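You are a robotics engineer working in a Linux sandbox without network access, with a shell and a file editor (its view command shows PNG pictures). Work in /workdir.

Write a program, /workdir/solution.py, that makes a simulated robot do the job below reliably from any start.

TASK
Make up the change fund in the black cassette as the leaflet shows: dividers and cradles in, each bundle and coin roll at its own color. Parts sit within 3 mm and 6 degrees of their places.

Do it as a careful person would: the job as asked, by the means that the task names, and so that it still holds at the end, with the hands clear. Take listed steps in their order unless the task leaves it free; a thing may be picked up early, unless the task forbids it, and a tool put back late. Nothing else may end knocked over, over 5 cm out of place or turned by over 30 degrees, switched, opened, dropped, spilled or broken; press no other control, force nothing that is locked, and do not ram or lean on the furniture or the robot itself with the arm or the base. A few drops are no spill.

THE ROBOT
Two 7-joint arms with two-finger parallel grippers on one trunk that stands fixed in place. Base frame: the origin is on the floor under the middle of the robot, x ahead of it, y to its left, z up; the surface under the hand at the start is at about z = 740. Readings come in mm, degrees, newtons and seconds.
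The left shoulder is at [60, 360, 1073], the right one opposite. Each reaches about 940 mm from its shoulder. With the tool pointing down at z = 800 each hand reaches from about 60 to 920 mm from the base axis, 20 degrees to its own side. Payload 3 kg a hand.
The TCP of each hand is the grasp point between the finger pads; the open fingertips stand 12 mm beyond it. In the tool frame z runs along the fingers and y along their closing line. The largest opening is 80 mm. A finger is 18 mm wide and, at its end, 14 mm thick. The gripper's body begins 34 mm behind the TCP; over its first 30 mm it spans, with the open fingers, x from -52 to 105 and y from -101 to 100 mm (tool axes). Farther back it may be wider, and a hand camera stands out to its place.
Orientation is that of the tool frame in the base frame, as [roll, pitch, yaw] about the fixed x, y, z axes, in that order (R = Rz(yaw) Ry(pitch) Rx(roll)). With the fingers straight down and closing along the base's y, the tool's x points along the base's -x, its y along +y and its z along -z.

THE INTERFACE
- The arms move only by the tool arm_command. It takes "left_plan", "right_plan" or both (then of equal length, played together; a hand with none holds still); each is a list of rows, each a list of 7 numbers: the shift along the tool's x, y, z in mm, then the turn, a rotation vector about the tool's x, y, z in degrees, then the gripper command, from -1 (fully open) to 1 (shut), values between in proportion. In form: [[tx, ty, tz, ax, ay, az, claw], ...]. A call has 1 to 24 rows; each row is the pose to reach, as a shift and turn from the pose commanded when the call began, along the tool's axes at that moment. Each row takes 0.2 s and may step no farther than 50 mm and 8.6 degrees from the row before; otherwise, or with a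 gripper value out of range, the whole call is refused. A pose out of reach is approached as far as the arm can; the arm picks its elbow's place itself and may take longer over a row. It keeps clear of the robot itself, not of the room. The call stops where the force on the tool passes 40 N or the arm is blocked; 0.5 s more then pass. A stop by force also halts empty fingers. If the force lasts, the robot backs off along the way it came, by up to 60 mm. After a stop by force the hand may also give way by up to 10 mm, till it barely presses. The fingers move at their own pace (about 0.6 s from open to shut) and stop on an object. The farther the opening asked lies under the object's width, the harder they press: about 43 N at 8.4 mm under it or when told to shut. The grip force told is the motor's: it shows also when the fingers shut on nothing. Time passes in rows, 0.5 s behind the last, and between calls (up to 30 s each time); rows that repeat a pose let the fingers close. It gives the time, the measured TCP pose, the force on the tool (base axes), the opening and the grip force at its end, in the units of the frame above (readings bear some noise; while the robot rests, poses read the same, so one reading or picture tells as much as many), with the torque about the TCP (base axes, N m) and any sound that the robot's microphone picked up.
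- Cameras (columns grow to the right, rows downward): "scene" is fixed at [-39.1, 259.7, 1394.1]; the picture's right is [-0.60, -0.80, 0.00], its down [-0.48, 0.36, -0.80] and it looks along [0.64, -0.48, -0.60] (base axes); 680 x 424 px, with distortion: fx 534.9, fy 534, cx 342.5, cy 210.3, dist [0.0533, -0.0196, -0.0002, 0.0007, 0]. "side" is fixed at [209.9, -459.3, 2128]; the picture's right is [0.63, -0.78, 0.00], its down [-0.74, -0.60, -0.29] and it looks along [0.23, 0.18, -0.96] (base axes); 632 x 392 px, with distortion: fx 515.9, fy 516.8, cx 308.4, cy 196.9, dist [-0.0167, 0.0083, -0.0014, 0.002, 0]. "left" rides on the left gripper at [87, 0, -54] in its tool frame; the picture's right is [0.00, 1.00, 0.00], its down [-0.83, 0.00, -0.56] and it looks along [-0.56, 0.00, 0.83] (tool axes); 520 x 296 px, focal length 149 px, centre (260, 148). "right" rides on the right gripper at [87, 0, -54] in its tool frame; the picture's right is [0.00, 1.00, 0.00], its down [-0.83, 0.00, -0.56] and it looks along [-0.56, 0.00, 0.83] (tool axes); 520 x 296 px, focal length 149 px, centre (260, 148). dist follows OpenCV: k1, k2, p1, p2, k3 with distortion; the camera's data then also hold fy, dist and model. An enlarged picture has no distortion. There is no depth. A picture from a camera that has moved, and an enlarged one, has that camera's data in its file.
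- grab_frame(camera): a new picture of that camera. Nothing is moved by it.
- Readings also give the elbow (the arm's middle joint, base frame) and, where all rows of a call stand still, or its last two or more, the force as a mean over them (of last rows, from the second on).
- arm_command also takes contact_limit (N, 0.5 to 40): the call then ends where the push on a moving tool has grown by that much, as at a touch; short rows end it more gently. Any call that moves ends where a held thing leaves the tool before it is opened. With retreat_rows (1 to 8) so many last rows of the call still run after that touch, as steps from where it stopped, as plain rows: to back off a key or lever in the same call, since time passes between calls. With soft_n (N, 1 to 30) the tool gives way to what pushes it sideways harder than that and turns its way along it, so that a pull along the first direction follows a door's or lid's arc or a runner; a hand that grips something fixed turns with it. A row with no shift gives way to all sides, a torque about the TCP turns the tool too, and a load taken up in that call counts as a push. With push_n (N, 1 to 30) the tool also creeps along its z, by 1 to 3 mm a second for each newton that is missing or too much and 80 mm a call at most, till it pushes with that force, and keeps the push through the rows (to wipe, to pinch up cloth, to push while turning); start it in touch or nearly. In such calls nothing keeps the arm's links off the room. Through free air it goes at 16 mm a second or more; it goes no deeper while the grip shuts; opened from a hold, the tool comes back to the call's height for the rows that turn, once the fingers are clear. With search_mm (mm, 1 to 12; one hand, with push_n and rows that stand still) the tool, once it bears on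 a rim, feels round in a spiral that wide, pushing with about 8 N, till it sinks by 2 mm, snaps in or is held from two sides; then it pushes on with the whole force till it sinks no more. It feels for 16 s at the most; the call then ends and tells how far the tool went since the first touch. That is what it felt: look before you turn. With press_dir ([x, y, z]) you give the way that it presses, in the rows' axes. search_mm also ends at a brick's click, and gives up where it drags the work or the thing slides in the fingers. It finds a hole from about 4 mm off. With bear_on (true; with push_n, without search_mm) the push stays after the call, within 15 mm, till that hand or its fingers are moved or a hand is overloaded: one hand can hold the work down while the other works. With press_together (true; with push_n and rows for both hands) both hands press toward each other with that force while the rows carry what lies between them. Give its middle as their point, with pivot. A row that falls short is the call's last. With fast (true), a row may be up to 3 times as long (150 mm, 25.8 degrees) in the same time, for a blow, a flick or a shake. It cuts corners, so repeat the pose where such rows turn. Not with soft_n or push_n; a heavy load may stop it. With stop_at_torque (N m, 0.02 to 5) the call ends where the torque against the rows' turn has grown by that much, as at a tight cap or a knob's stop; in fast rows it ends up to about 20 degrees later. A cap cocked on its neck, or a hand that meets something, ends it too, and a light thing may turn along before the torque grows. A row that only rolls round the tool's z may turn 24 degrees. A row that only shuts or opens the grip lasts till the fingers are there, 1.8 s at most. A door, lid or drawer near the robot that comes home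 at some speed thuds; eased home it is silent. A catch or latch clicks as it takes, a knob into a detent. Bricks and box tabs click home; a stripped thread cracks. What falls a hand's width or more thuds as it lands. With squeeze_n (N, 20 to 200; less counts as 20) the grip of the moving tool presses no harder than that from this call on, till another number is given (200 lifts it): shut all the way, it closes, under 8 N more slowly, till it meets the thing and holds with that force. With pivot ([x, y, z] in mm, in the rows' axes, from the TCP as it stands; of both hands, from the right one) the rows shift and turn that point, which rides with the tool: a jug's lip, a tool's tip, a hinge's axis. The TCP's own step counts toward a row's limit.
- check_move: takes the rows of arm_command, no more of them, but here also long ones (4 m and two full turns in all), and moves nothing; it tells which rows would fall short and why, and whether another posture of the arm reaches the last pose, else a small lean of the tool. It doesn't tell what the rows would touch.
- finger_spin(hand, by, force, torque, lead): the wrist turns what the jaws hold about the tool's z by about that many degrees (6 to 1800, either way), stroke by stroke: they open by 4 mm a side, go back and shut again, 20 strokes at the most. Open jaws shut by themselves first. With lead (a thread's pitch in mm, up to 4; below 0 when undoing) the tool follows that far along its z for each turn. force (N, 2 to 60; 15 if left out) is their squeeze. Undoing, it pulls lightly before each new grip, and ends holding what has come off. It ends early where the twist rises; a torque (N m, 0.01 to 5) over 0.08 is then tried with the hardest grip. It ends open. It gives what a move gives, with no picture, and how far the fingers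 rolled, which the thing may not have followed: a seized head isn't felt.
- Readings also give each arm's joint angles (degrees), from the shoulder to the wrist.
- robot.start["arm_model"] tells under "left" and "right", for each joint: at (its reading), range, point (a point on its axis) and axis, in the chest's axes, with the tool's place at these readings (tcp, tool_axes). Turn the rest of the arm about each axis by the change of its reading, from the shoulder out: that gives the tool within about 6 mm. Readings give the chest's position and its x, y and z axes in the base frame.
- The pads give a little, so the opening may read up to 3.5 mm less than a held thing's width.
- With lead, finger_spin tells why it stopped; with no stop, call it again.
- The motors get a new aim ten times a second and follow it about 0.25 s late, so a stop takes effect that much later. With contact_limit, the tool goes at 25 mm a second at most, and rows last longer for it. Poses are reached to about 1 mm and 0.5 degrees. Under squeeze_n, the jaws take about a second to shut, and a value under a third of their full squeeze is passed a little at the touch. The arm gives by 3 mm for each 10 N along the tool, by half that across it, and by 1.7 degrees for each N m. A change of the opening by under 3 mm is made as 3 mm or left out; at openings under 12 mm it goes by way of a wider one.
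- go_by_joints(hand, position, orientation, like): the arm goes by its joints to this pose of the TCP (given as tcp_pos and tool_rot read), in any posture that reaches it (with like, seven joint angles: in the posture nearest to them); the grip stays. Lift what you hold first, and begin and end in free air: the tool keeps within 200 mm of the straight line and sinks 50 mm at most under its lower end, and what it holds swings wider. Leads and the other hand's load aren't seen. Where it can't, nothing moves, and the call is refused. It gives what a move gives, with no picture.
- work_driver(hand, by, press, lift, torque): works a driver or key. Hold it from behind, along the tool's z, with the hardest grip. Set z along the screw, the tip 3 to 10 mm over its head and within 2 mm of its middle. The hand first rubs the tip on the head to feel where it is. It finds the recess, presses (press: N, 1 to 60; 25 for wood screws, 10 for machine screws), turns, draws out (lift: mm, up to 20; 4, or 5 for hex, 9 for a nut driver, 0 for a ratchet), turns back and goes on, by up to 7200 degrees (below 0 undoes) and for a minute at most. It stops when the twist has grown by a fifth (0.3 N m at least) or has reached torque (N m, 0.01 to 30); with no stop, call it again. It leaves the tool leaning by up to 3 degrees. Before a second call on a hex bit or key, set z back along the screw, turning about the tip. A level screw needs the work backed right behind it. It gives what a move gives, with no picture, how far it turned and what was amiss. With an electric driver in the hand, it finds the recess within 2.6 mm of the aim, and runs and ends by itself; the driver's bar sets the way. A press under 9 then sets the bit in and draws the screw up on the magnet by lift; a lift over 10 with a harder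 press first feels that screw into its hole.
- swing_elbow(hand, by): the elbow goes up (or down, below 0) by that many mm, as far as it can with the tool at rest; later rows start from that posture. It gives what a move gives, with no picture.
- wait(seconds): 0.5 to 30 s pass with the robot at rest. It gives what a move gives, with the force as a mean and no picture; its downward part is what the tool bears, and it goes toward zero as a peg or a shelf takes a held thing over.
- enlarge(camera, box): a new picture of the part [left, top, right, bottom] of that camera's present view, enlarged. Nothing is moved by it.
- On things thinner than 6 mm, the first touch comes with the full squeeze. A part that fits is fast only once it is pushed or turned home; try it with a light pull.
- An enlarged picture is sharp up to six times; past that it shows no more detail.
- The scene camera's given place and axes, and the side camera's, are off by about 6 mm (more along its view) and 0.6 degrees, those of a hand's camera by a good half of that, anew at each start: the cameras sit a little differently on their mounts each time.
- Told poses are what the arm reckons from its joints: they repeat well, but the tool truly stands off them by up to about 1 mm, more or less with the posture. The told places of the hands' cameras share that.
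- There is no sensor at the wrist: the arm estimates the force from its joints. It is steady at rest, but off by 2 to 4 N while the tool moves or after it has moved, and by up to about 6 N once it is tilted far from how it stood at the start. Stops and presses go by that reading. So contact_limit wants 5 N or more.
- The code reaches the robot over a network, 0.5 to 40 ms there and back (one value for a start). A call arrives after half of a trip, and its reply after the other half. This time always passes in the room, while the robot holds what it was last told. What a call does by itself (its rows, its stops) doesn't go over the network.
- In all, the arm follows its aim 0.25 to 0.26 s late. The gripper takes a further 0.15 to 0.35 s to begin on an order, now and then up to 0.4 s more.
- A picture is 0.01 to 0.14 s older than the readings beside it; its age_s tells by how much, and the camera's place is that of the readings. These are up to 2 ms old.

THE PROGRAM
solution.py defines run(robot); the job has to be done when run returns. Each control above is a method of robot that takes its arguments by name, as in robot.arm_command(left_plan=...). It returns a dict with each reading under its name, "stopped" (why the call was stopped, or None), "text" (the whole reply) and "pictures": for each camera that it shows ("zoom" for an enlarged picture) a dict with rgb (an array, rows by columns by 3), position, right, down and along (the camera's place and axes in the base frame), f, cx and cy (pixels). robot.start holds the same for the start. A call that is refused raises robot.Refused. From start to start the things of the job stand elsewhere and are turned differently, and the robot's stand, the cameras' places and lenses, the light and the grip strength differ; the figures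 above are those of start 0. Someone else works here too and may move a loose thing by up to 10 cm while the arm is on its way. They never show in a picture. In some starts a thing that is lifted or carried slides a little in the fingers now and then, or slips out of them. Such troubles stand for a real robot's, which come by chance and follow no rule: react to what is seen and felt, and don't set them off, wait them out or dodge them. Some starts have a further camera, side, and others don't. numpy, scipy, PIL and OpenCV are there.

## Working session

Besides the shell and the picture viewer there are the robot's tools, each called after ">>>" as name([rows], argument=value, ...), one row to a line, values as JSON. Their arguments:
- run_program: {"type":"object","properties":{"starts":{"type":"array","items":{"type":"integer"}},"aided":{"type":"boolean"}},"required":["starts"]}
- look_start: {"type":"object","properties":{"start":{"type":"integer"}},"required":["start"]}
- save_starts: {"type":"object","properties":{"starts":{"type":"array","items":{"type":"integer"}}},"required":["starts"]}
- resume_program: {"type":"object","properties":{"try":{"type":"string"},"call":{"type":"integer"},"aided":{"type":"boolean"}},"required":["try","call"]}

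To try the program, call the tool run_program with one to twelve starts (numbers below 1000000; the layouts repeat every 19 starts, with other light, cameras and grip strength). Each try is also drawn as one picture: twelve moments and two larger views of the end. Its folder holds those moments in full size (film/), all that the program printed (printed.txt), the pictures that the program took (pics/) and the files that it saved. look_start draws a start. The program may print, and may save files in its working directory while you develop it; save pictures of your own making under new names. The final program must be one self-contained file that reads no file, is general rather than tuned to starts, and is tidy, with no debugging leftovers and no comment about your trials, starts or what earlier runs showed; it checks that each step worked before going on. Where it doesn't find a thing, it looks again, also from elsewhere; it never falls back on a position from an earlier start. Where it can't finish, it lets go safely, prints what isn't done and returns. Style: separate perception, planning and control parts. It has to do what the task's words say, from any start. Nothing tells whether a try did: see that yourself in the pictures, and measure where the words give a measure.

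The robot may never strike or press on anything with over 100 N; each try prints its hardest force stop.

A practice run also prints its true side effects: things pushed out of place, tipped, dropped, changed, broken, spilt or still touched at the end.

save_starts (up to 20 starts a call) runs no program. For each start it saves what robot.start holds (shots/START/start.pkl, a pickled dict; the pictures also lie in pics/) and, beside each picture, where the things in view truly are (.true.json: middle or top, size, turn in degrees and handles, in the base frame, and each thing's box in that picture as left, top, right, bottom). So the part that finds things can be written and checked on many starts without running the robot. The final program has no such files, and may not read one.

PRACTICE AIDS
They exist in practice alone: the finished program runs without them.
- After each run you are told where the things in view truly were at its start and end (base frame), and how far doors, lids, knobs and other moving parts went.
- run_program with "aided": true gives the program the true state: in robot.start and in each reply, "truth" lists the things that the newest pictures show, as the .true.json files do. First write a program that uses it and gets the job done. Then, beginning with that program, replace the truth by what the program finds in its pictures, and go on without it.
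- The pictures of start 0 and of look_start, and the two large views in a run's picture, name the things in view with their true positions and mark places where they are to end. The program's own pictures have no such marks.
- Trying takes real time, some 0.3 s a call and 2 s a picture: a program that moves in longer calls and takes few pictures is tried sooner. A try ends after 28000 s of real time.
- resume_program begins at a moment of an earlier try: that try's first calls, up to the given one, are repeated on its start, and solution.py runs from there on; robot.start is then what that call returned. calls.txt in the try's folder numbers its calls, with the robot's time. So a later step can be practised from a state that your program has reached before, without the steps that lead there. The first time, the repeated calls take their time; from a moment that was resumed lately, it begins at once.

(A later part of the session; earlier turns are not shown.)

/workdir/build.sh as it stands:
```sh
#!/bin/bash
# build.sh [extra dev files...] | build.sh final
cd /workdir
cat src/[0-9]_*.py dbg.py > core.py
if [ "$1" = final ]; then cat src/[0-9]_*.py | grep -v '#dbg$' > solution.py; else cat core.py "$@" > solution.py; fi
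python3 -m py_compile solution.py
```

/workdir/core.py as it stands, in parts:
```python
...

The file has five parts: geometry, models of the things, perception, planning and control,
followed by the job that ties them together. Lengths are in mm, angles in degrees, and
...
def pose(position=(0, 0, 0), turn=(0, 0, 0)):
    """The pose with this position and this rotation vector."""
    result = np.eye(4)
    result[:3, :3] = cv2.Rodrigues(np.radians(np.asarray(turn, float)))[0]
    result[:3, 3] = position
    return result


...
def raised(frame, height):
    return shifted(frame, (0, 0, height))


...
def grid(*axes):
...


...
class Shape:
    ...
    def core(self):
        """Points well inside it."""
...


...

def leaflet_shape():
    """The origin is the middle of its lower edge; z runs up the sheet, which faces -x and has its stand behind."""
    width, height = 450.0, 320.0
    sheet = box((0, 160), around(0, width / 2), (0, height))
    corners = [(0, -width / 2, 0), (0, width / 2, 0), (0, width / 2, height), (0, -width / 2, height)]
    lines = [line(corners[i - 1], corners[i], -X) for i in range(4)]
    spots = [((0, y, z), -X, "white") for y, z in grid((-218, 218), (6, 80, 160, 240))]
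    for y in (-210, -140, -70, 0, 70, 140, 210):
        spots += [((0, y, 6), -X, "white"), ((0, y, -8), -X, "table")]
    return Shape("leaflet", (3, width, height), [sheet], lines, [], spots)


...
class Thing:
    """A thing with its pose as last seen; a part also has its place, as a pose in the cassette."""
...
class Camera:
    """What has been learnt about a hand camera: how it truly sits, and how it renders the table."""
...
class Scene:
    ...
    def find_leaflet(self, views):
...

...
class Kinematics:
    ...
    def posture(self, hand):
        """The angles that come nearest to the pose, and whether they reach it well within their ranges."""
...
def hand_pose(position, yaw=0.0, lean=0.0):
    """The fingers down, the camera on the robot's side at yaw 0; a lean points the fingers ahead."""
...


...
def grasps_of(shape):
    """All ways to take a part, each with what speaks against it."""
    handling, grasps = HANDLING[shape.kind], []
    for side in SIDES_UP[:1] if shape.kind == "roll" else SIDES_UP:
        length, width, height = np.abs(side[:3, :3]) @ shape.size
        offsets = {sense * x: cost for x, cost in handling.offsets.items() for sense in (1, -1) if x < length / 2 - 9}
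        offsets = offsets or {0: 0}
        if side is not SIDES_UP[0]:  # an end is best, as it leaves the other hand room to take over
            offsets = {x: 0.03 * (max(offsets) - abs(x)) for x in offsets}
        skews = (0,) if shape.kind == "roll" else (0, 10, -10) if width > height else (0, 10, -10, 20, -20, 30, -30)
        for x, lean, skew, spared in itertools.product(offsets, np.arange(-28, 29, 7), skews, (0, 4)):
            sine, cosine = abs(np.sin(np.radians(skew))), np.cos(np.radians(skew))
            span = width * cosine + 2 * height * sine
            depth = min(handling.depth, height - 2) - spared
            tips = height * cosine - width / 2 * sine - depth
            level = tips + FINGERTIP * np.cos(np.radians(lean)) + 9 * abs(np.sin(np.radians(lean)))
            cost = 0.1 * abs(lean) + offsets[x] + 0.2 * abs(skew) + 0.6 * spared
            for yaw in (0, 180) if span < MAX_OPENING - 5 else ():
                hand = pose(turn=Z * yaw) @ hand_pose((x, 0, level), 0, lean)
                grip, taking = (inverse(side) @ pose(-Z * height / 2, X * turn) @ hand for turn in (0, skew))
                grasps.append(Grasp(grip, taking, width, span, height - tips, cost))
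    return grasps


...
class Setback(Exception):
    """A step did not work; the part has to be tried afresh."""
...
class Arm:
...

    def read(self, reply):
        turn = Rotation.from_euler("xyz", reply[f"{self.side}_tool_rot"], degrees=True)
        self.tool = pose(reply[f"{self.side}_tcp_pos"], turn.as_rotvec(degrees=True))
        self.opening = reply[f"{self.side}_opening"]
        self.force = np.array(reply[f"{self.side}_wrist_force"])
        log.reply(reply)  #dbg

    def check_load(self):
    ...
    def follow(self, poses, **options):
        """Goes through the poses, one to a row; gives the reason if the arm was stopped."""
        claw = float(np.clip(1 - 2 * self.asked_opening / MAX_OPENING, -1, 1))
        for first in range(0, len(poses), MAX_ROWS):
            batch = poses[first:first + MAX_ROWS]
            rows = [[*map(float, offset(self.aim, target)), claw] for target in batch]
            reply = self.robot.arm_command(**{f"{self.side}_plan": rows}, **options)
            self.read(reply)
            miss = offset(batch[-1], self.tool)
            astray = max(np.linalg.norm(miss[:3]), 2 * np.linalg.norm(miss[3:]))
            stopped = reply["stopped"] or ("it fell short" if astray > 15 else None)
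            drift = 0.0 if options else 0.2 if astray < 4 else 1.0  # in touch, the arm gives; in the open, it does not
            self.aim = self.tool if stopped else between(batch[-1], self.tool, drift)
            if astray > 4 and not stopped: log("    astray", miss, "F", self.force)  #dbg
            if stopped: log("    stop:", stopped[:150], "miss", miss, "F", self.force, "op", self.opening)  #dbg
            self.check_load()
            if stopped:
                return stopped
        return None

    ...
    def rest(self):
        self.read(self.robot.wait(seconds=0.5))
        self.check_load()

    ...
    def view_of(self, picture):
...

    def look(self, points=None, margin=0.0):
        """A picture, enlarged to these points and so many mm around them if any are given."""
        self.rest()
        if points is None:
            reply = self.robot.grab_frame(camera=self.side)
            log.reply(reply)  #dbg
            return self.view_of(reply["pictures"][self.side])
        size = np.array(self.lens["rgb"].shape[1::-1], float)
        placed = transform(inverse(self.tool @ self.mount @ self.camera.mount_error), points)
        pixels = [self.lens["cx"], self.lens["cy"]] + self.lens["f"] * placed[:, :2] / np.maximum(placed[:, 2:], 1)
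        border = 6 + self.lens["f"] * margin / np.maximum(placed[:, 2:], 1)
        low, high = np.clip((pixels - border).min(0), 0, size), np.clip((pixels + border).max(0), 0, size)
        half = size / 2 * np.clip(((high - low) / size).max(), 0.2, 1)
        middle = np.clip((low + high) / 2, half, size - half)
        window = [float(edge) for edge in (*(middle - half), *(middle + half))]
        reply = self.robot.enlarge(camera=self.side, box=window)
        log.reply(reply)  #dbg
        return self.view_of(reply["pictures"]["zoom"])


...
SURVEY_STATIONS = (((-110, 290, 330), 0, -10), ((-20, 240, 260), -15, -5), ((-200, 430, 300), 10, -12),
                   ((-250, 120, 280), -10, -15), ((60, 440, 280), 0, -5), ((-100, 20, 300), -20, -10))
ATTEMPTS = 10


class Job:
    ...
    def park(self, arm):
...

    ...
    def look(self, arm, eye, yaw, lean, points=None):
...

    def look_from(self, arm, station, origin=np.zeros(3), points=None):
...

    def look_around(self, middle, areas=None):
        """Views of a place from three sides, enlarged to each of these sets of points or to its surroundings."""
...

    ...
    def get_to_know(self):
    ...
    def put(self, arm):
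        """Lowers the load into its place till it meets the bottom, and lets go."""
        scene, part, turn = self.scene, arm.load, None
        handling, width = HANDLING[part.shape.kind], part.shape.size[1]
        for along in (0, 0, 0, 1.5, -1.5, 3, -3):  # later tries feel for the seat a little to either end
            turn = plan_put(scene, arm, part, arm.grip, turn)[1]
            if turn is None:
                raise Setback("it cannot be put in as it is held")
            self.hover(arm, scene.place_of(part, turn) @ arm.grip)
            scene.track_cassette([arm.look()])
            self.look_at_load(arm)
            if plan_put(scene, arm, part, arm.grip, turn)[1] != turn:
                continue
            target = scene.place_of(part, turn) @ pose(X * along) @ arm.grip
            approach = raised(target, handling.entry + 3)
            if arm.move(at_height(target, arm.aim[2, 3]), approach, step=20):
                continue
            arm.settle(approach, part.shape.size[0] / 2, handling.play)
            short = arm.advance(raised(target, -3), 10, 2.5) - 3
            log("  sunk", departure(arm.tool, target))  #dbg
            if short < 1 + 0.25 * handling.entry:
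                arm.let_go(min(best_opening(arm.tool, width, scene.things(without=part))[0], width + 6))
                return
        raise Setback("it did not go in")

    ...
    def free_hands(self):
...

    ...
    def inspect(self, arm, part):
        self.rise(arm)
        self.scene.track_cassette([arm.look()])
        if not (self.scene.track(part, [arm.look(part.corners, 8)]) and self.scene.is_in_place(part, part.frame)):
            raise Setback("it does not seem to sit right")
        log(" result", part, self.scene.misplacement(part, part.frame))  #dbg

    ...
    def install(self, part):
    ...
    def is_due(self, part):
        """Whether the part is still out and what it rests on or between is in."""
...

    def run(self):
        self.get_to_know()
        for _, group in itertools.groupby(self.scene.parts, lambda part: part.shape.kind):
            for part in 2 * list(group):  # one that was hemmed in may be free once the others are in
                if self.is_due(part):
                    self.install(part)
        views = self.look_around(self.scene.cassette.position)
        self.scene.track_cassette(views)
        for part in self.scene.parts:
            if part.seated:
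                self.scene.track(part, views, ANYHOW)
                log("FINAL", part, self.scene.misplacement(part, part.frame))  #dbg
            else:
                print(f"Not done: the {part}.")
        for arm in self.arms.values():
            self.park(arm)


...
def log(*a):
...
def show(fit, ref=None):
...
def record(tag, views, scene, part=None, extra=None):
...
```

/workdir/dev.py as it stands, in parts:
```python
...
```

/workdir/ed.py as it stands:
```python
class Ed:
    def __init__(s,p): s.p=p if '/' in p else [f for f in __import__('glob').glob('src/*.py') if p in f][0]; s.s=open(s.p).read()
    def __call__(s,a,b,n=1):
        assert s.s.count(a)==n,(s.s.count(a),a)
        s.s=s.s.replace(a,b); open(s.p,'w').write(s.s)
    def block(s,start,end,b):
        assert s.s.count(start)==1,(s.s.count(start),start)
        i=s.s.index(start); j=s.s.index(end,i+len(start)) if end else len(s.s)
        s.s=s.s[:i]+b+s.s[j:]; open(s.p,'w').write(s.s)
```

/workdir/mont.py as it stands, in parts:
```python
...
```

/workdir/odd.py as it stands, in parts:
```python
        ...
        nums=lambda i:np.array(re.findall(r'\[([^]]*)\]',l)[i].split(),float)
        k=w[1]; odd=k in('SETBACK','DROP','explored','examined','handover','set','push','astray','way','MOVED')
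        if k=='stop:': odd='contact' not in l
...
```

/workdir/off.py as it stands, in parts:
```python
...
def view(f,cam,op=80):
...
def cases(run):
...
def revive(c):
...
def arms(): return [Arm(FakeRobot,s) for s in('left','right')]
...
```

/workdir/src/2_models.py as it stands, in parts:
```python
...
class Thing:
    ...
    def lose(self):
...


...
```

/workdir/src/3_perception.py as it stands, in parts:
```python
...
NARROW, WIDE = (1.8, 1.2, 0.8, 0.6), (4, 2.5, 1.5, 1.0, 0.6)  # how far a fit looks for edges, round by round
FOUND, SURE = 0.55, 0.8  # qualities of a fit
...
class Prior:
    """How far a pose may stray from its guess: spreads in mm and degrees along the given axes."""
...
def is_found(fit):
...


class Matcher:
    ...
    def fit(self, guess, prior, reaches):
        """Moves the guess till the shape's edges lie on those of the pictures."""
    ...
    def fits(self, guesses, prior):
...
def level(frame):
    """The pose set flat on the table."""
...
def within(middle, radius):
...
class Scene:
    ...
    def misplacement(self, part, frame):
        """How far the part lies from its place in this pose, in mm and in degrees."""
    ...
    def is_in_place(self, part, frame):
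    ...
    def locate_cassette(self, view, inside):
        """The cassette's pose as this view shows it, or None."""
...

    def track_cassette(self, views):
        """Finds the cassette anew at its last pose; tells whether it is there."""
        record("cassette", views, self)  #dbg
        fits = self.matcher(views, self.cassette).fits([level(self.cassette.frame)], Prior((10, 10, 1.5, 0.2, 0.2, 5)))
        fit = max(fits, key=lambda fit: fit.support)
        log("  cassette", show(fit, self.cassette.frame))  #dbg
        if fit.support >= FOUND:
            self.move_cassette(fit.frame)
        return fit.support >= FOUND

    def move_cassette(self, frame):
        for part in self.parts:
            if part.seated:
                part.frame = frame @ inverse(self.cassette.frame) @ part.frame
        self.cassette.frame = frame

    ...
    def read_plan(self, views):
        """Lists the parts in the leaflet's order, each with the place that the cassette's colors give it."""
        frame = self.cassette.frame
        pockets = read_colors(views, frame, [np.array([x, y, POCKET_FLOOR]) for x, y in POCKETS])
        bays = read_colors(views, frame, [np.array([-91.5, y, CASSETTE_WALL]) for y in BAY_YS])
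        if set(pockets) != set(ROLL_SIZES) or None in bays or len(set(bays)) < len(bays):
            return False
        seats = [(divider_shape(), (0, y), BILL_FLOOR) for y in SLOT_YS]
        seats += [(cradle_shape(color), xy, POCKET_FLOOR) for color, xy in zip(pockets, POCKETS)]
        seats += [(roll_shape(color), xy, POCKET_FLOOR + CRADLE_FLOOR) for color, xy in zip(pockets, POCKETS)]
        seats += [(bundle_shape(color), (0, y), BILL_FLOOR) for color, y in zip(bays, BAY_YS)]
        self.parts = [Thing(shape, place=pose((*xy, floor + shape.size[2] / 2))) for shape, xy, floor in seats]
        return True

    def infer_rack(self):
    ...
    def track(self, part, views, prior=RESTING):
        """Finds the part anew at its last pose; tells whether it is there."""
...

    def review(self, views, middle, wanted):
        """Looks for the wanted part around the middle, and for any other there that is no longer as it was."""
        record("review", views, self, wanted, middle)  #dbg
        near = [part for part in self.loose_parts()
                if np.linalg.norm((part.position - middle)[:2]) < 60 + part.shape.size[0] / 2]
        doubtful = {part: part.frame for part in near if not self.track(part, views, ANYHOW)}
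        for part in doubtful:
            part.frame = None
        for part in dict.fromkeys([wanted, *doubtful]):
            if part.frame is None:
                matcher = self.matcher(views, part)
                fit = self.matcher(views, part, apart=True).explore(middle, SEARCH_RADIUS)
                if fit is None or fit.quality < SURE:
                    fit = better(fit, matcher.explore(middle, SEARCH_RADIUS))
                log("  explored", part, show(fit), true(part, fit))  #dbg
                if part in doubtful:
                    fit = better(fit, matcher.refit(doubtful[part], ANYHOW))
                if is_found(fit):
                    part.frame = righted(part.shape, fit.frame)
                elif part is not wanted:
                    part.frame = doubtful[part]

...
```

View /workdir/v/a.png

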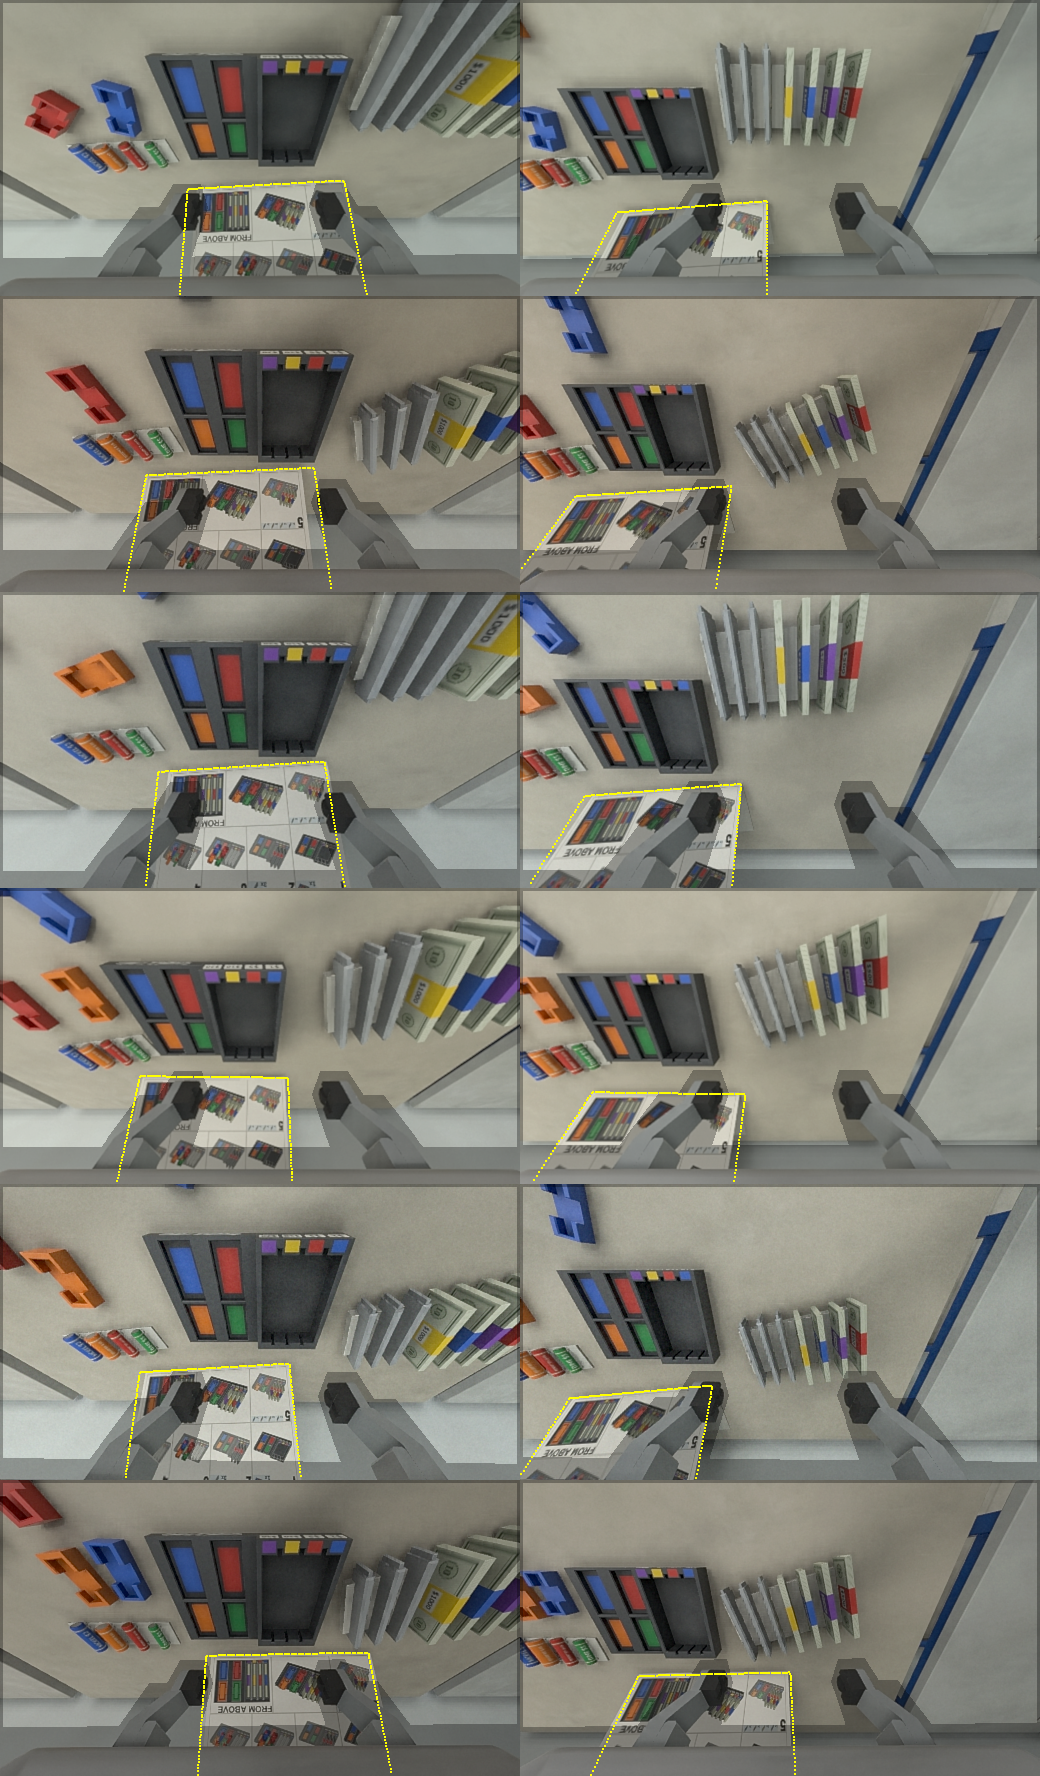

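```bash
cd /workdir && cat > t3.py <<'E'
from off import *
import core,inspect
src=inspect.getsource(core.leaflet_shape)
data=[]
for run in ('014_start0','014_start3','014_start8','014_start15','014_start5','014_start6'):
    c=next(cases(run)); V,sc,part=revive(c); log.truth=c['truth']
    fs=sorted(glob.glob(f'runs/{run}/pics/*_left.png'))
    v=view(fs[2],Camera(V[0].camera.table_color,V[0].camera.mount_error)); data.append((sc,[v,V[0]]))
for w in (410,420,430,440,450):
    ns=dict(core.__dict__); exec(src.replace('450.0',str(w)).replace('(-218, 218)',f'({-w/2+7},{w/2-7})').replace('-210, -140, -70, 0, 70, 140, 210','-195, -130, -65, 0, 65, 130, 195'),ns)
    print(w)
    for sc,V in data:
        sc.leaflet=Thing(ns['leaflet_shape']()); sc.find_leaflet(V)
E
python3 t3.py | cut -c1-150
```

```text
410
   0.0 leaflet q=0.98 s=0.98 c=1.00 e=143 [ 844.9 -187.7  743.7   -0.8   30.1    3.8]
   0.0 leaflet q=0.94 s=0.94 c=0.98 e=170 [ 801.4 -203.4  746.3    0.6   31.5    5.2]
   0.0 leaflet q=0.96 s=0.96 c=0.98 e=180 [ 902.2 -197.   745.1    0.4   31.5    6.1]
   0.0 leaflet q=0.94 s=0.94 c=1.00 e=162 [ 991.8 -269.9  747.4   -0.4   30.4   -1.2]
   0.0 leaflet q=0.93 s=0.93 c=0.98 e=176 [ 852.7 -341.3  741.7    1.2   32.9    8.1]
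   0.0 leaflet q=0.71 s=0.91 c=0.58 e=172 [907.5  22.3 739.1  -0.8  31.3  -0.9]
420
   0.0 leaflet q=0.99 s=0.99 c=1.00 e=139 [ 847.6 -192.2  741.8    0.1   31.6    5.3]
   0.0 leaflet q=0.95 s=0.95 c=1.00 e=178 [ 805.7 -224.8  743.8    1.1   31.4    5.9]
   0.0 leaflet q=0.88 s=0.88 c=1.00 e=155 [ 905.5 -211.5  743.3    0.    33.8    5.5]
   0.0 leaflet q=0.92 s=0.92 c=1.00 e=153 [1001.1 -271.9  740.7   -0.6   33.8   -2.3]
   0.0 leaflet q=0.92 s=0.92 c=0.93 e=168 [ 850.1 -334.   743.1    1.3   32.8    8.1]
   0.0 leaflet q=0.61 s=0.81 c=0.56 e=123 [906.3  20.8 743.7  -0.1  32.2  -2.6]
430
   0.0 leaflet q=0.99 s=0.99 c=1.00 e=141 [ 847.1 -189.9  742.2    0.6   32.2    5.9]
   0.0 leaflet q=0.94 s=0.94 c=1.00 e=169 [ 805.7 -211.   742.8   -0.1   32.7    4. ]
   0.0 leaflet q=0.96 s=0.96 c=1.00 e=182 [ 908.2 -209.9  740.7    0.2   33.1    5.6]
   0.0 leaflet q=0.90 s=0.90 c=0.92 e=147 [1000.6 -268.8  740.8   -0.6   32.8   -1.8]
   0.0 leaflet q=0.93 s=0.93 c=0.96 e=170 [ 849.4 -338.9  744.2   -0.1   33.6    6. ]
   0.0 leaflet q=0.63 s=0.84 c=0.55 e=144 [907.7  31.3 738.9  -0.6  31.7  -0.6]
440
   0.0 leaflet q=0.97 s=0.97 c=0.96 e=137 [ 848.3 -187.8  741.2    0.8   31.5    6.4]
   0.0 leaflet q=0.96 s=0.96 c=1.00 e=178 [ 806.  -217.8  743.     1.5   30.9    6.4]
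   0.0 leaflet q=0.96 s=0.96 c=0.93 e=183 [ 905.3 -205.   742.8    0.9   30.8    6.7]
   0.0 leaflet q=0.87 s=0.87 c=0.89 e=138 [1002.5 -273.7  739.5   -0.1   32.3   -1.3]
   0.0 leaflet q=0.96 s=0.96 c=1.00 e=181 [ 852.3 -350.1  742.7    1.5   30.6    8.6]
   0.0 leaflet q=0.69 s=0.90 c=0.56 e=145 [905.4   8.3 740.1   0.1  32.7   1.2]
450
   0.0 leaflet q=0.86 s=0.86 c=1.00 e=106 [ 848.2 -200.4  741.9    0.1   32.9    5.3]
   0.0 leaflet q=0.88 s=0.88 c=0.92 e=144 [ 800.6 -197.2  746.6    0.4   30.6    4.9]
   0.0 leaflet q=0.78 s=0.78 c=1.00 e=119 [ 908.6 -220.2  741.2    0.1   33.8    5.6]
   0.0 leaflet q=0.79 s=0.79 c=0.80 e=113 [1004.5 -269.8  738.1   -0.2   32.2   -1.6]
   0.0 leaflet q=0.89 s=0.89 c=1.00 e=153 [ 852.4 -354.8  743.1    1.3   34.2    8.3]
   0.0 leaflet q=0.59 s=0.76 c=0.58 e=107 [907.9  30.7 738.8  -0.5  31.4  -0.5]
```

```bash
cd /workdir && python3 - <<'E'
from ed import Ed
r=Ed('models')
r('width, height = 450.0, 320.0','width, height = 430.0, 310.0')
r('grid((-218, 218), (6, 80, 160, 240))','grid((-208, 208), (6, 80, 160, 240))')
r('for y in (-210, -140, -70, 0, 70, 140, 210):','for y in range(-195, 196, 65):')
r=Ed('perception')
r('''        if is_found(fit):
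            self.leaflet.frame = fit.frame''','''        if fit is not None and fit.support >= FOUND:  # its white is no sure sign, as shadows fall on it
            self.leaflet.frame = fit.frame''')
r=Ed('job')
r('''        if scene.leaflet.frame is None:
            scene.find_leaflet(views[:1])
''','''        if scene.leaflet.frame is None:
            scene.find_leaflet([views[0], self.look_from(arm, SURVEY_STATIONS[0], cassette.position)])
''')
E
./build.sh; f(){ awk -v a=$2 -v b=$3 '$1>=a && $1<=b' runs/$1/log.txt | sed -e 's/the force on the tool changed by as much.*miss/contact/' -e 's/  */ /g' -e 's/\[ /[/g' | cut -c1-170; }; f 014_start8 99 200; echo; f 014_start0 351 400
```

```text
 99.7 track divider q=0.94 s=0.94 c=1.00 e=283 [-0.4 0.1 -0.1 -0.4 0.2 -0. ] ERR [-1.1 -0.3 0.4] yaw -0 tilt 0
 99.7 result divider [1.02 0.29]
 99.7 == divider
 99.7 pick left [0. 0. 22.01] [0.12 0. -0.99] cost 0.7 opening 21.0
 103.6 track divider q=0.93 s=0.93 c=1.00 e=291 [0.3 -0.1 0.4 -0. 0.2 -0. ] ERR [-0.6 -0.2 0.5] yaw -0 tilt 0
 104.7 settle [-0.11 -0.88 0.27 0.18 0.11 -0.02] 0.89
 107.3 opening 0.0 11.2 [-0.4 -2. 0.2]
 113.4 cassette q=0.93 s=0.93 c=0.97 e=520 [0. -0.1 0.3 -0. -0. -0. ]
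 114.6 in hand 0.93 [0.2 0.6 -0.3 0.6 -0.1 0. ] ERR [-0.3 0.1 0.5] yaw -0 tilt 1
 115.9 settle [0.09 -0.48 0.18 -0.14 -0.29 0.04] 0.56
 117.6 stop: stopped in row 6 (left hand): contact [-3.92 -0.16 -33.76 0.04 -0.19 -0.06] F [0.1 -0.4 -0.9] op 11.2
 117.6 sunk [-0.11 -0.48 30.98 -0.04 -0.19 0.05]
 120.5 cassette q=0.95 s=0.95 c=0.97 e=524 [0. -0.1 -0.1 0. 0. 0. ]
 121.7 in hand 0.94 [-0.2 0.2 0.3 0.1 -0.6 0.2] ERR [-0.8 -0.8 0.5] yaw -0 tilt 1
 123.0 settle [0.6 0.22 -0.05 -0.2 0.04 -0.12] 0.6
 123.7 settle [0.5 0.22 -0.25 -0.2 0.04 -0.12] 0.5
 127.4 sunk [0.3 0.02 0.55 -0.2 -0.06 -0.12]
 129.4 opening 15.0 15.0 [0.7 -0.8 -0.9]
 131.5 cassette q=0.98 s=0.98 c=1.00 e=489 [-0.1 0. -0. -0. 0. 0. ]
 132.7 track divider q=0.91 s=0.91 c=1.00 e=290 [0.4 0.1 0.5 0.3 -0.6 0. ] ERR [-0.6 -0.2 0.8] yaw -0 tilt 0
 132.7 result divider [1.39 0.72]
 132.7 == divider
 132.7 pick right [0. 0. 21.] [0. 0. -1.] cost 0.0 opening 16.0
 144.5 track divider q=0.96 s=0.96 c=1.00 e=333 [2.5 2.2 0. -0.7 0.2 1.1] ERR [0.1 -0.7 0.3] yaw -0 tilt 0
 146.1 settle [-0.87 0.37 -1.54 -0.09 0.35 0.03] 0.87
 148.7 opening 0.0 11.2 [-0.2 0.1 2.9]
 155.1 cassette q=0.86 s=0.86 c=1.00 e=541 [0.6 -0. -0.8 0.1 -0. 0.2]
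 156.3 in hand 0.92 [-0. -0.1 0.4 -0.2 -0.3 0.1] ERR [-0.5 -1.2 -0.3] yaw -0 tilt 1
 157.6 settle [0.06 0.52 -0.05 0.14 0.03 -0.19] 0.82
 158.3 settle [-0.04 0.52 -0.15 0.14 0.03 -0.19] 0.82
 159.0 settle [-0.14 -0.18 -0.05 -0.26 0.23 0.31] 0.65
 159.7 settle [-0.44 -0.28 -0.45 0.14 0.03 0.31] 0.75
 160.5 settle [0.26 -0.68 0.05 -0.06 -0.27 -0.09] 0.82
 161.2 settle [0.36 -0.58 0.35 0.04 -0.17 -0.09] 0.72
 163.5 stop: stopped in row 5 (right hand): contact [0.2 -0.07 -34.15 0.16 -0.07 0.09] F [-1.1 0.4 1.6] op 11.2
 163.5 sunk [0.26 0.02 31.15 -0.16 -0.07 -0.09]
 166.3 cassette q=0.87 s=0.87 c=1.00 e=558 [-0. -0.4 0.2 -0. -0. -0. ]
 167.6 in hand 0.96 [-0.1 -0.4 0.3 -0.2 0.2 0. ] ERR [0.1 -1.5 -0.1] yaw -0 tilt 1
 168.8 settle [-0.22 0.3 -0.08 0.04 0.34 0.07] 0.41
 172.5 sunk [0.58 0.1 0.72 -0.06 0.24 0.07]
 174.5 opening 15.0 15.0 [-0.7 1. 2. ]
 176.6 cassette q=0.92 s=0.92 c=0.97 e=623 [0.1 0.5 -0.2 0. 0. 0. ]
 177.8 track divider q=0.83 s=0.83 c=1.00 e=279 [0.3 0.8 -0.1 0.1 -0.4 -0. ] ERR [-0.4 -0.8 -0.4] yaw -0 tilt 0
 177.8 result divider [1.16 0.2 ]
 177.8 == orange cradle
 177.8 pick right [27. 0. 11.] [0. 0. -1.] cost 0.0 opening 56.0
 182.4 track orange cradle q=0.97 s=0.97 c=1.00 e=250 [0.3 0.2 -1.5 -0. 0.3 0.9] ERR [-0.1 -0.2 -0.9] yaw 90 tilt 0
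 183.2 settle [0.32 0.29 1.38 0.16 -0.04 -0.01] 0.32
 186.6 opening 0.0 39.4 [-0.8 1.1 1.4]
 192.8 cassette q=0.72 s=0.72 c=0.88 e=222 [-0.1 0.1 0.2 0.1 -0. 0.1]
 194.0 in hand 0.96 [0.3 -0.1 0.1 -0.1 -0.1 0.2] ERR [-0.1 -0.2 -0.7] yaw 90 tilt 0
 195.3 settle [-0.52 0.04 -1.09 -0.03 -0.04 0.04] 0.52
 197.0 sunk [0.38 0.14 0.11 -0.03 -0.14 0.04]
 199.1 opening 46.0 46.2 [-1.6 0.2 2.5]

 351.0 track divider q=0.81 s=0.81 c=1.00 e=258 [0.7 0.5 -0.5 -0.1 -1.5 0. ] ERR [0.9 -0.3 0.6] yaw 0 tilt 0
 351.0 result divider [1.77 1.94]
 351.0 == divider
 351.0 pick left [0. 0. 21.] [0. 0. -1.] cost 0.0 opening 16.0
 355.0 track divider q=0.94 s=0.94 c=1.00 e=297 [0.9 2.7 0.1 0. -0.1 0.3] ERR [-0.5 0.2 -0. ] yaw 0 tilt 0
 356.5 settle [0.14 0.65 0.2 0.05 0.41 -0.02] 0.65
 359.2 opening 0.0 10.8 [0.1 0.8 1.9]
 365.7 cassette q=0.89 s=0.89 c=1.00 e=595 [0.1 0.1 0.2 -0. -0.1 0. ]
 366.9 in hand 0.97 [-0. 0.2 -0.7 0.2 0.2 -0.1] ERR [0.2 0.4 0.7] yaw 0 tilt 1
 368.2 settle [0.25 0.72 -0.18 0.12 0.14 0.21] 1.04
 368.9 settle [0.05 0.42 -0.18 0.12 0.04 -0.29] 0.86
 369.7 settle [-0.15 -0.58 0.12 0.02 0.04 0.31] 1.06
 370.4 settle [0.25 -0.08 -0.18 0.12 0.04 -0.29] 0.53
 372.1 stop: stopped in row 6 (left hand): contact [0.14 -0.28 -33.22 -0.12 0.04 0.19] F [-0.5 0.2 1. ] op 10.8
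 372.1 sunk [-0.05 -0.38 30.22 0.12 0.04 -0.19]
 374.9 cassette q=0.90 s=0.90 c=0.97 e=611 [-0.1 0.1 0.1 0. -0. -0. ]
 376.2 in hand 0.98 [0.3 0.3 0.1 -0.1 -1.5 -0.2] ERR [-0.3 -0.1 0.2] yaw 0 tilt 1
 377.5 settle [-0.46 0.55 0.37 -0.21 0.04 0.29] 0.98
 378.2 settle [0.34 0.15 -0.43 -0.21 0.04 -0.21] 0.49
 381.9 astray [-0.62 -0.15 -3.99 0.11 -0.06 0.02] F [-1.3 2.2 5.4]
 381.9 sunk [0.74 -0.15 0.97 -0.11 -0.06 -0.02]
 383.9 opening 15.0 14.9 [-0.5 0.9 1.4]
 386.0 cassette q=0.94 s=0.94 c=0.92 e=650 [0.1 -0.2 -0.2 0. 0. 0. ]
 387.3 track divider q=0.80 s=0.80 c=1.00 e=249 [0.1 0. -0.3 0.1 -0.1 -0.1] ERR [-0.1 0.5 0. ] yaw -0 tilt 0
 387.3 result divider [1.11 0.26]
 387.3 == orange cradle
 387.3 pick right [27. 0. 12.01] [-0.12 0. -0.99] cost 0.7 opening 56.0
 397.4 track orange cradle q=0.92 s=0.92 c=1.00 e=228 [0.3 6. -0.5 0.4 0.2 -0.1] ERR [-1.1 1. -0.4] yaw 90 tilt 0
 397.4 pick right [27. 0. 12.01] [-0.12 0. -0.99] cost 0.7 opening 56.0
```

```bash
cd /workdir && python3 - <<'E'
from off import *
L,R=arms()
print(R.kinematics.low,R.kinematics.high)
for bend in (48,40,32,24):
    R.kinematics.low[3]=bend
    for lean in (0,7,14,21,28):
        h=hand_pose((892,-571,757),0,lean)
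        print(bend,lean,[(j.round(0),ok) for j,ok in (R.kinematics.posture(h),R.kinematics.posture(raised(h,70)))])
E
grep -n -E "pick|set down|sunk|result" runs/014_start15/log.txt | sed -n 20,45p | cut -c1-160
```

```text
[-154.  -89. -154.   48. -154.  -23. -199.] [154.  89. 154. 164. 154. 169. 109.]
48 0 [(array([-14.,  79.,   0.,  48.,  -0.,  75., -18.]), False), (array([-14.,  71.,   0.,  48.,  -0.,  77., -17.]), False)]
48 7 [(array([-15.,  74.,   0.,  48.,   2.,  59., -19.]), False), (array([-15.,  66.,   0.,  48.,   2.,  61., -18.]), False)]
48 14 [(array([-15.,  74.,   0.,  48.,   5.,  47., -20.]), False), (array([-15.,  74.,   0.,  48.,   4.,  55., -18.]), False)]
48 21 [(array([-15.,  80.,   0.,  48.,   8.,  40., -21.]), False), (array([-15.,  71.,   0.,  48.,   8.,  42., -20.]), False)]
48 28 [(array([-15.,  78.,   0.,  48.,  15.,  28., -26.]), False), (array([-15.,  67.,   0.,  58.,  14.,  29., -25.]), True)]
40 0 [(array([-14.,  89.,   0.,  40.,  -0.,  88., -18.]), False), (array([-14.,  74.,   0.,  40.,  -0.,  80., -18.]), False)]
40 7 [(array([-15.,  89.,   0.,  40.,   2.,  68., -17.]), False), (array([-15.,  63.,   0.,  53.,   2.,  59., -18.]), False)]
40 14 [(array([-15.,  80.,   0.,  40.,   5.,  51., -19.]), False), (array([-15.,  73.,   0.,  40.,   5.,  54., -18.]), False)]
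40 21 [(array([-15.,  83.,   0.,  40.,   8.,  42., -20.]), False), (array([-15.,  71.,   0.,  47.,   8.,  42., -20.]), True)]
40 28 [(array([-15.,  78.,   0.,  48.,  15.,  28., -26.]), True), (array([-15.,  67.,   0.,  58.,  14.,  29., -25.]), True)]
32 0 [(array([ -14.,   89.,    0.,   32.,   -0.,  169., -144.]), False), (array([-14.,  89.,   0.,  32.,  -0.,  99., -18.]), False)]
32 7 [(array([-15.,  89.,   0.,  32.,   2.,  82., -18.]), False), (array([-15.,  80.,   0.,  32.,   2.,  71., -18.]), False)]
32 14 [(array([-15.,  89.,   0.,  32.,   4.,  62., -18.]), False), (array([-15.,  68.,   0.,  49.,   5.,  51., -18.]), False)]
32 21 [(array([-15.,  87.,   0.,  32.,   8.,  45., -20.]), False), (array([-15.,  71.,   0.,  47.,   8.,  42., -20.]), True)]
32 28 [(array([-15.,  78.,   0.,  48.,  15.,  28., -26.]), True), (array([-15.,  67.,   0.,  58.,  14.,  29., -25.]), True)]
24 0 [(array([-14.,  69.,   0.,  54.,  -0.,  53., -14.]), False), (array([-14.,  64.,   0.,  54.,  -0.,  58., -14.]), False)]
24 7 [(array([-15.,  70.,   0.,  54.,   2.,  47., -15.]), False), (array([-15.,  65.,   0.,  54.,   2.,  52., -15.]), False)]
24 14 [(array([-15.,  89.,   0.,  24.,   4.,  64., -17.]), False), (array([-15.,  83.,   0.,  24.,   4.,  61., -17.]), False)]
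24 21 [(array([-15.,  87.,   0.,  27.,   7.,  45., -19.]), False), (array([-15.,  71.,   0.,  47.,   8.,  42., -20.]), True)]
24 28 [(array([-15.,  78.,   0.,  48.,  15.,  28., -26.]), True), (array([-15.,  67.,   0.,  58.,  14.,  29., -25.]), True)]
129: 268.3  pick right [27.  0. 11.] [ 0.  0. -1.] cost 0.0 opening 56.0
136: 286.8   sunk [ 0.18 -0.23 -0.1   0.01 -0.12  0.05]
140: 292.0  result red cradle [0.31 0.12]
142: 292.0  pick right [0.   0.   4.05] [ 0.36  0.   -0.93] cost 2.1 opening 36.76
149: 309.9   sunk [ 0.86  0.58  0.09 -0.07 -0.05 -0.14]
153: 315.2  result orange roll [0.58 1.12]
155: 315.2  pick right [0.   0.   9.81] [ 0.12  0.   -0.99] cost 3.1 opening 34.4
162: 332.7   sunk [ 0.05  0.25  0.7   0.16  0.04 -0.23]
166: 338.2  result green roll [1.25 0.62]
168: 338.2  pick right [-22.     0.     5.58] [ 0.36  0.   -0.93] cost 9.1 opening 37.7
173: 350.8  set down [ 490.   -120.    757.43]
181: 391.6  pick right [0.   0.   3.15] [ 0.  0. -1.] cost 0.0 opening 27.7
188: 411.5   sunk [ 0.22 -0.26  0.37 -0.08  0.27  0.01]
192: 417.1  result blue roll [1.06 0.83]
194: 417.1  pick right [0.   0.   6.05] [ 0.24  0.   -0.97] cost 1.4 opening 35.55
201: 434.8   sunk [ 0.16  0.02  0.51 -0.1   0.03  0.07]
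205: 440.3  result red roll [1.12 0.89]
207: 440.3  pick right [ 0.    0.   30.82] [ 0.24  0.   -0.97] cost 1.4 opening 22.8
214: 463.7   sunk [ 1.35 -0.04  0.29  0.13 -0.13  0.02]
218: 469.0  result blue bundle [2.18 0.45]
220: 469.0  pick right [ 0.    0.   31.43] [ 0.36  0.   -0.93] cost 2.1 opening 22.8
228: 493.9   sunk [ 0.57  0.28  0.97 -0.08 -0.04 -0.13]
232: 499.1  result red bundle [0.31 0.47]
234: 499.1  pick right [ 0.    0.   30.01] [ 0.12  0.   -0.99] cost 0.7 opening 26.8
241: 521.7   sunk [ 0.54  0.18  0.37  0.03 -0.27 -0.2 ]
245: 527.0  result yellow bundle [0.71 0.23]
```

```bash
cd /workdir && python3 - <<'E'
from ed import Ed
r=Ed('planning')
r('np.arange(-28, 29, 7)','np.arange(-35, 36, 7)')
r=Ed('perception')
r.block('''    def track_cassette(self, views):''','''    def move_cassette''','''    def track_cassette(self, views):
        """Finds the cassette anew, at its last pose or else near it; tells whether it is there."""
        record("cassette", views, self)  #dbg
        matcher, prior = self.matcher(views, self.cassette), Prior((10, 10, 1.5, 0.2, 0.2, 5))
        fit = max(matcher.fits([level(self.cassette.frame)], prior), key=lambda fit: fit.support)
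        if fit.support < FOUND:
            found = self.locate_cassette(views[0], within(self.cassette.position, 140))
            fit = fit if found is None else matcher.fit(level(found), prior, WIDE)
        log("  cassette", show(fit, self.cassette.frame))  #dbg
        if fit.support >= FOUND:
            self.move_cassette(fit.frame)
        return fit.support >= FOUND

''')
r('''len(set(bays)) < len(bays):
            return False
''','''len(set(bays)) < len(bays):
            return
''')
r('''for shape, xy, floor in seats]
        return True
''','''for shape, xy, floor in seats]
''')
r('''    def review(self, views, middle, wanted):''','''    def confirm(self, part, views):
        """Whether the views show the part in its place."""
        return self.track(part, views) and self.is_in_place(part, part.frame)

    def review(self, views, middle, wanted):''')
r=Ed('control')
r('''    def read(self, reply):''','''    def order(self, control, **arguments):
        try:
            reply = getattr(self.robot, control)(**arguments)
        except self.robot.Refused as refusal:
            raise Setback(f"the robot refused an order ({refusal})") from None
        log.reply(reply)  #dbg
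        return reply

    def read(self, reply):''')
r('''        self.force = np.array(reply[f"{self.side}_wrist_force"])
        log.reply(reply)  #dbg
''','''        self.force = np.array(reply[f"{self.side}_wrist_force"])  #dbg
''')
r('reply = self.robot.arm_command(**{f"{self.side}_plan": rows}, **options)','reply = self.order("arm_command", **{f"{self.side}_plan": rows}, **options)')
r('self.read(self.robot.wait(seconds=0.5))','self.read(self.order("wait", seconds=0.5))')
r('''            reply = self.robot.grab_frame(camera=self.side)
            log.reply(reply)  #dbg
            return self.view_of(reply["pictures"][self.side])
''','''            return self.view_of(self.order("grab_frame", camera=self.side)["pictures"][self.side])
''')
r('''        reply = self.robot.enlarge(camera=self.side, box=window)
        log.reply(reply)  #dbg
        return self.view_of(reply["pictures"]["zoom"])
''','''        return self.view_of(self.order("enlarge", camera=self.side, box=window)["pictures"]["zoom"])
''')
r=Ed('job')
r('''ATTEMPTS = 10
''','''# Where a part is offered to its seat, try after try: mm along it and across it.
OFFERS = ((0, 0), (0, 0), (0, 0.7), (0, -0.7), (1.5, 0), (-1.5, 0), (0, 1.5), (0, -1.5), (3, 0), (-3, 0))
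ATTEMPTS = 10
''')
r('''        for along in (0, 0, 0, 1.5, -1.5, 3, -3):  # later tries feel for the seat a little to either end
''','''        for along, across in OFFERS:
''')
r('pose(X * along) @ arm.grip','pose((along, across, 0)) @ arm.grip')
r('''        if not (self.scene.track(part, [arm.look(part.corners, 8)]) and self.scene.is_in_place(part, part.frame)):
''','''        if not self.scene.confirm(part, [arm.look(part.corners, 8)]):
''')
r.block('''    def run(self):''',None,'''    def install_all(self):
        for _, group in itertools.groupby(self.scene.parts, lambda part: part.shape.kind):
            for part in 2 * list(group):  # one that was hemmed in may be free once the others are in
                if self.is_due(part):
                    self.install(part)

    def check_over(self):
        """Looks whether the parts that are in, as far as they show, have stayed in their places."""
        views = self.look_around(self.scene.cassette.position)
        self.scene.track_cassette(views)
        for part in self.scene.parts:
            if part.seated and part.shape.kind != "divider":
                if not self.scene.confirm(part, views):
                    log("RECHECK", part, self.scene.misplacement(part, part.frame))  #dbg
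                    part.lose()
                else: log("FINAL", part, self.scene.misplacement(part, part.frame))  #dbg

    def work(self):
        self.get_to_know()
        self.install_all()
        self.check_over()
        self.install_all()

    def finish(self):
        """Leaves the hands empty and clear of the work, and tells how it stands."""
        self.free_hands()
        for arm in self.arms.values():
            with contextlib.suppress(Setback):
                self.park(arm)
        left_out = [str(part) for part in self.scene.parts if not part.seated] if self.scene.parts else ["everything"]
        print(f"Not done: {', '.join(left_out)}." if left_out else "The change fund is made up.")


def run(robot):
    job = Job(robot)
    try:
        job.work()
    except Setback as setback:
        print(f"Stopped: {setback}.")
    finally:
        job.finish()
''')
r=Ed('./odd.py')
r("'MOVED')","'MOVED','RECHECK')")
E
./build.sh && grep -h FINAL runs/014_start*/log.txt | grep -v divider | awk '{gsub(/[\[\]]/," "); print $4, $5, $6}' | sort | awk '{k=$1; if($2>m[k])m[k]=$2; if($3>a[k])a[k]=$3} END{for(k in m)print k,m[k],a[k]}'
```

```text
roll 1.84 1.33
cradle 0.96 0.66
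bundle 1.83 0.73
```

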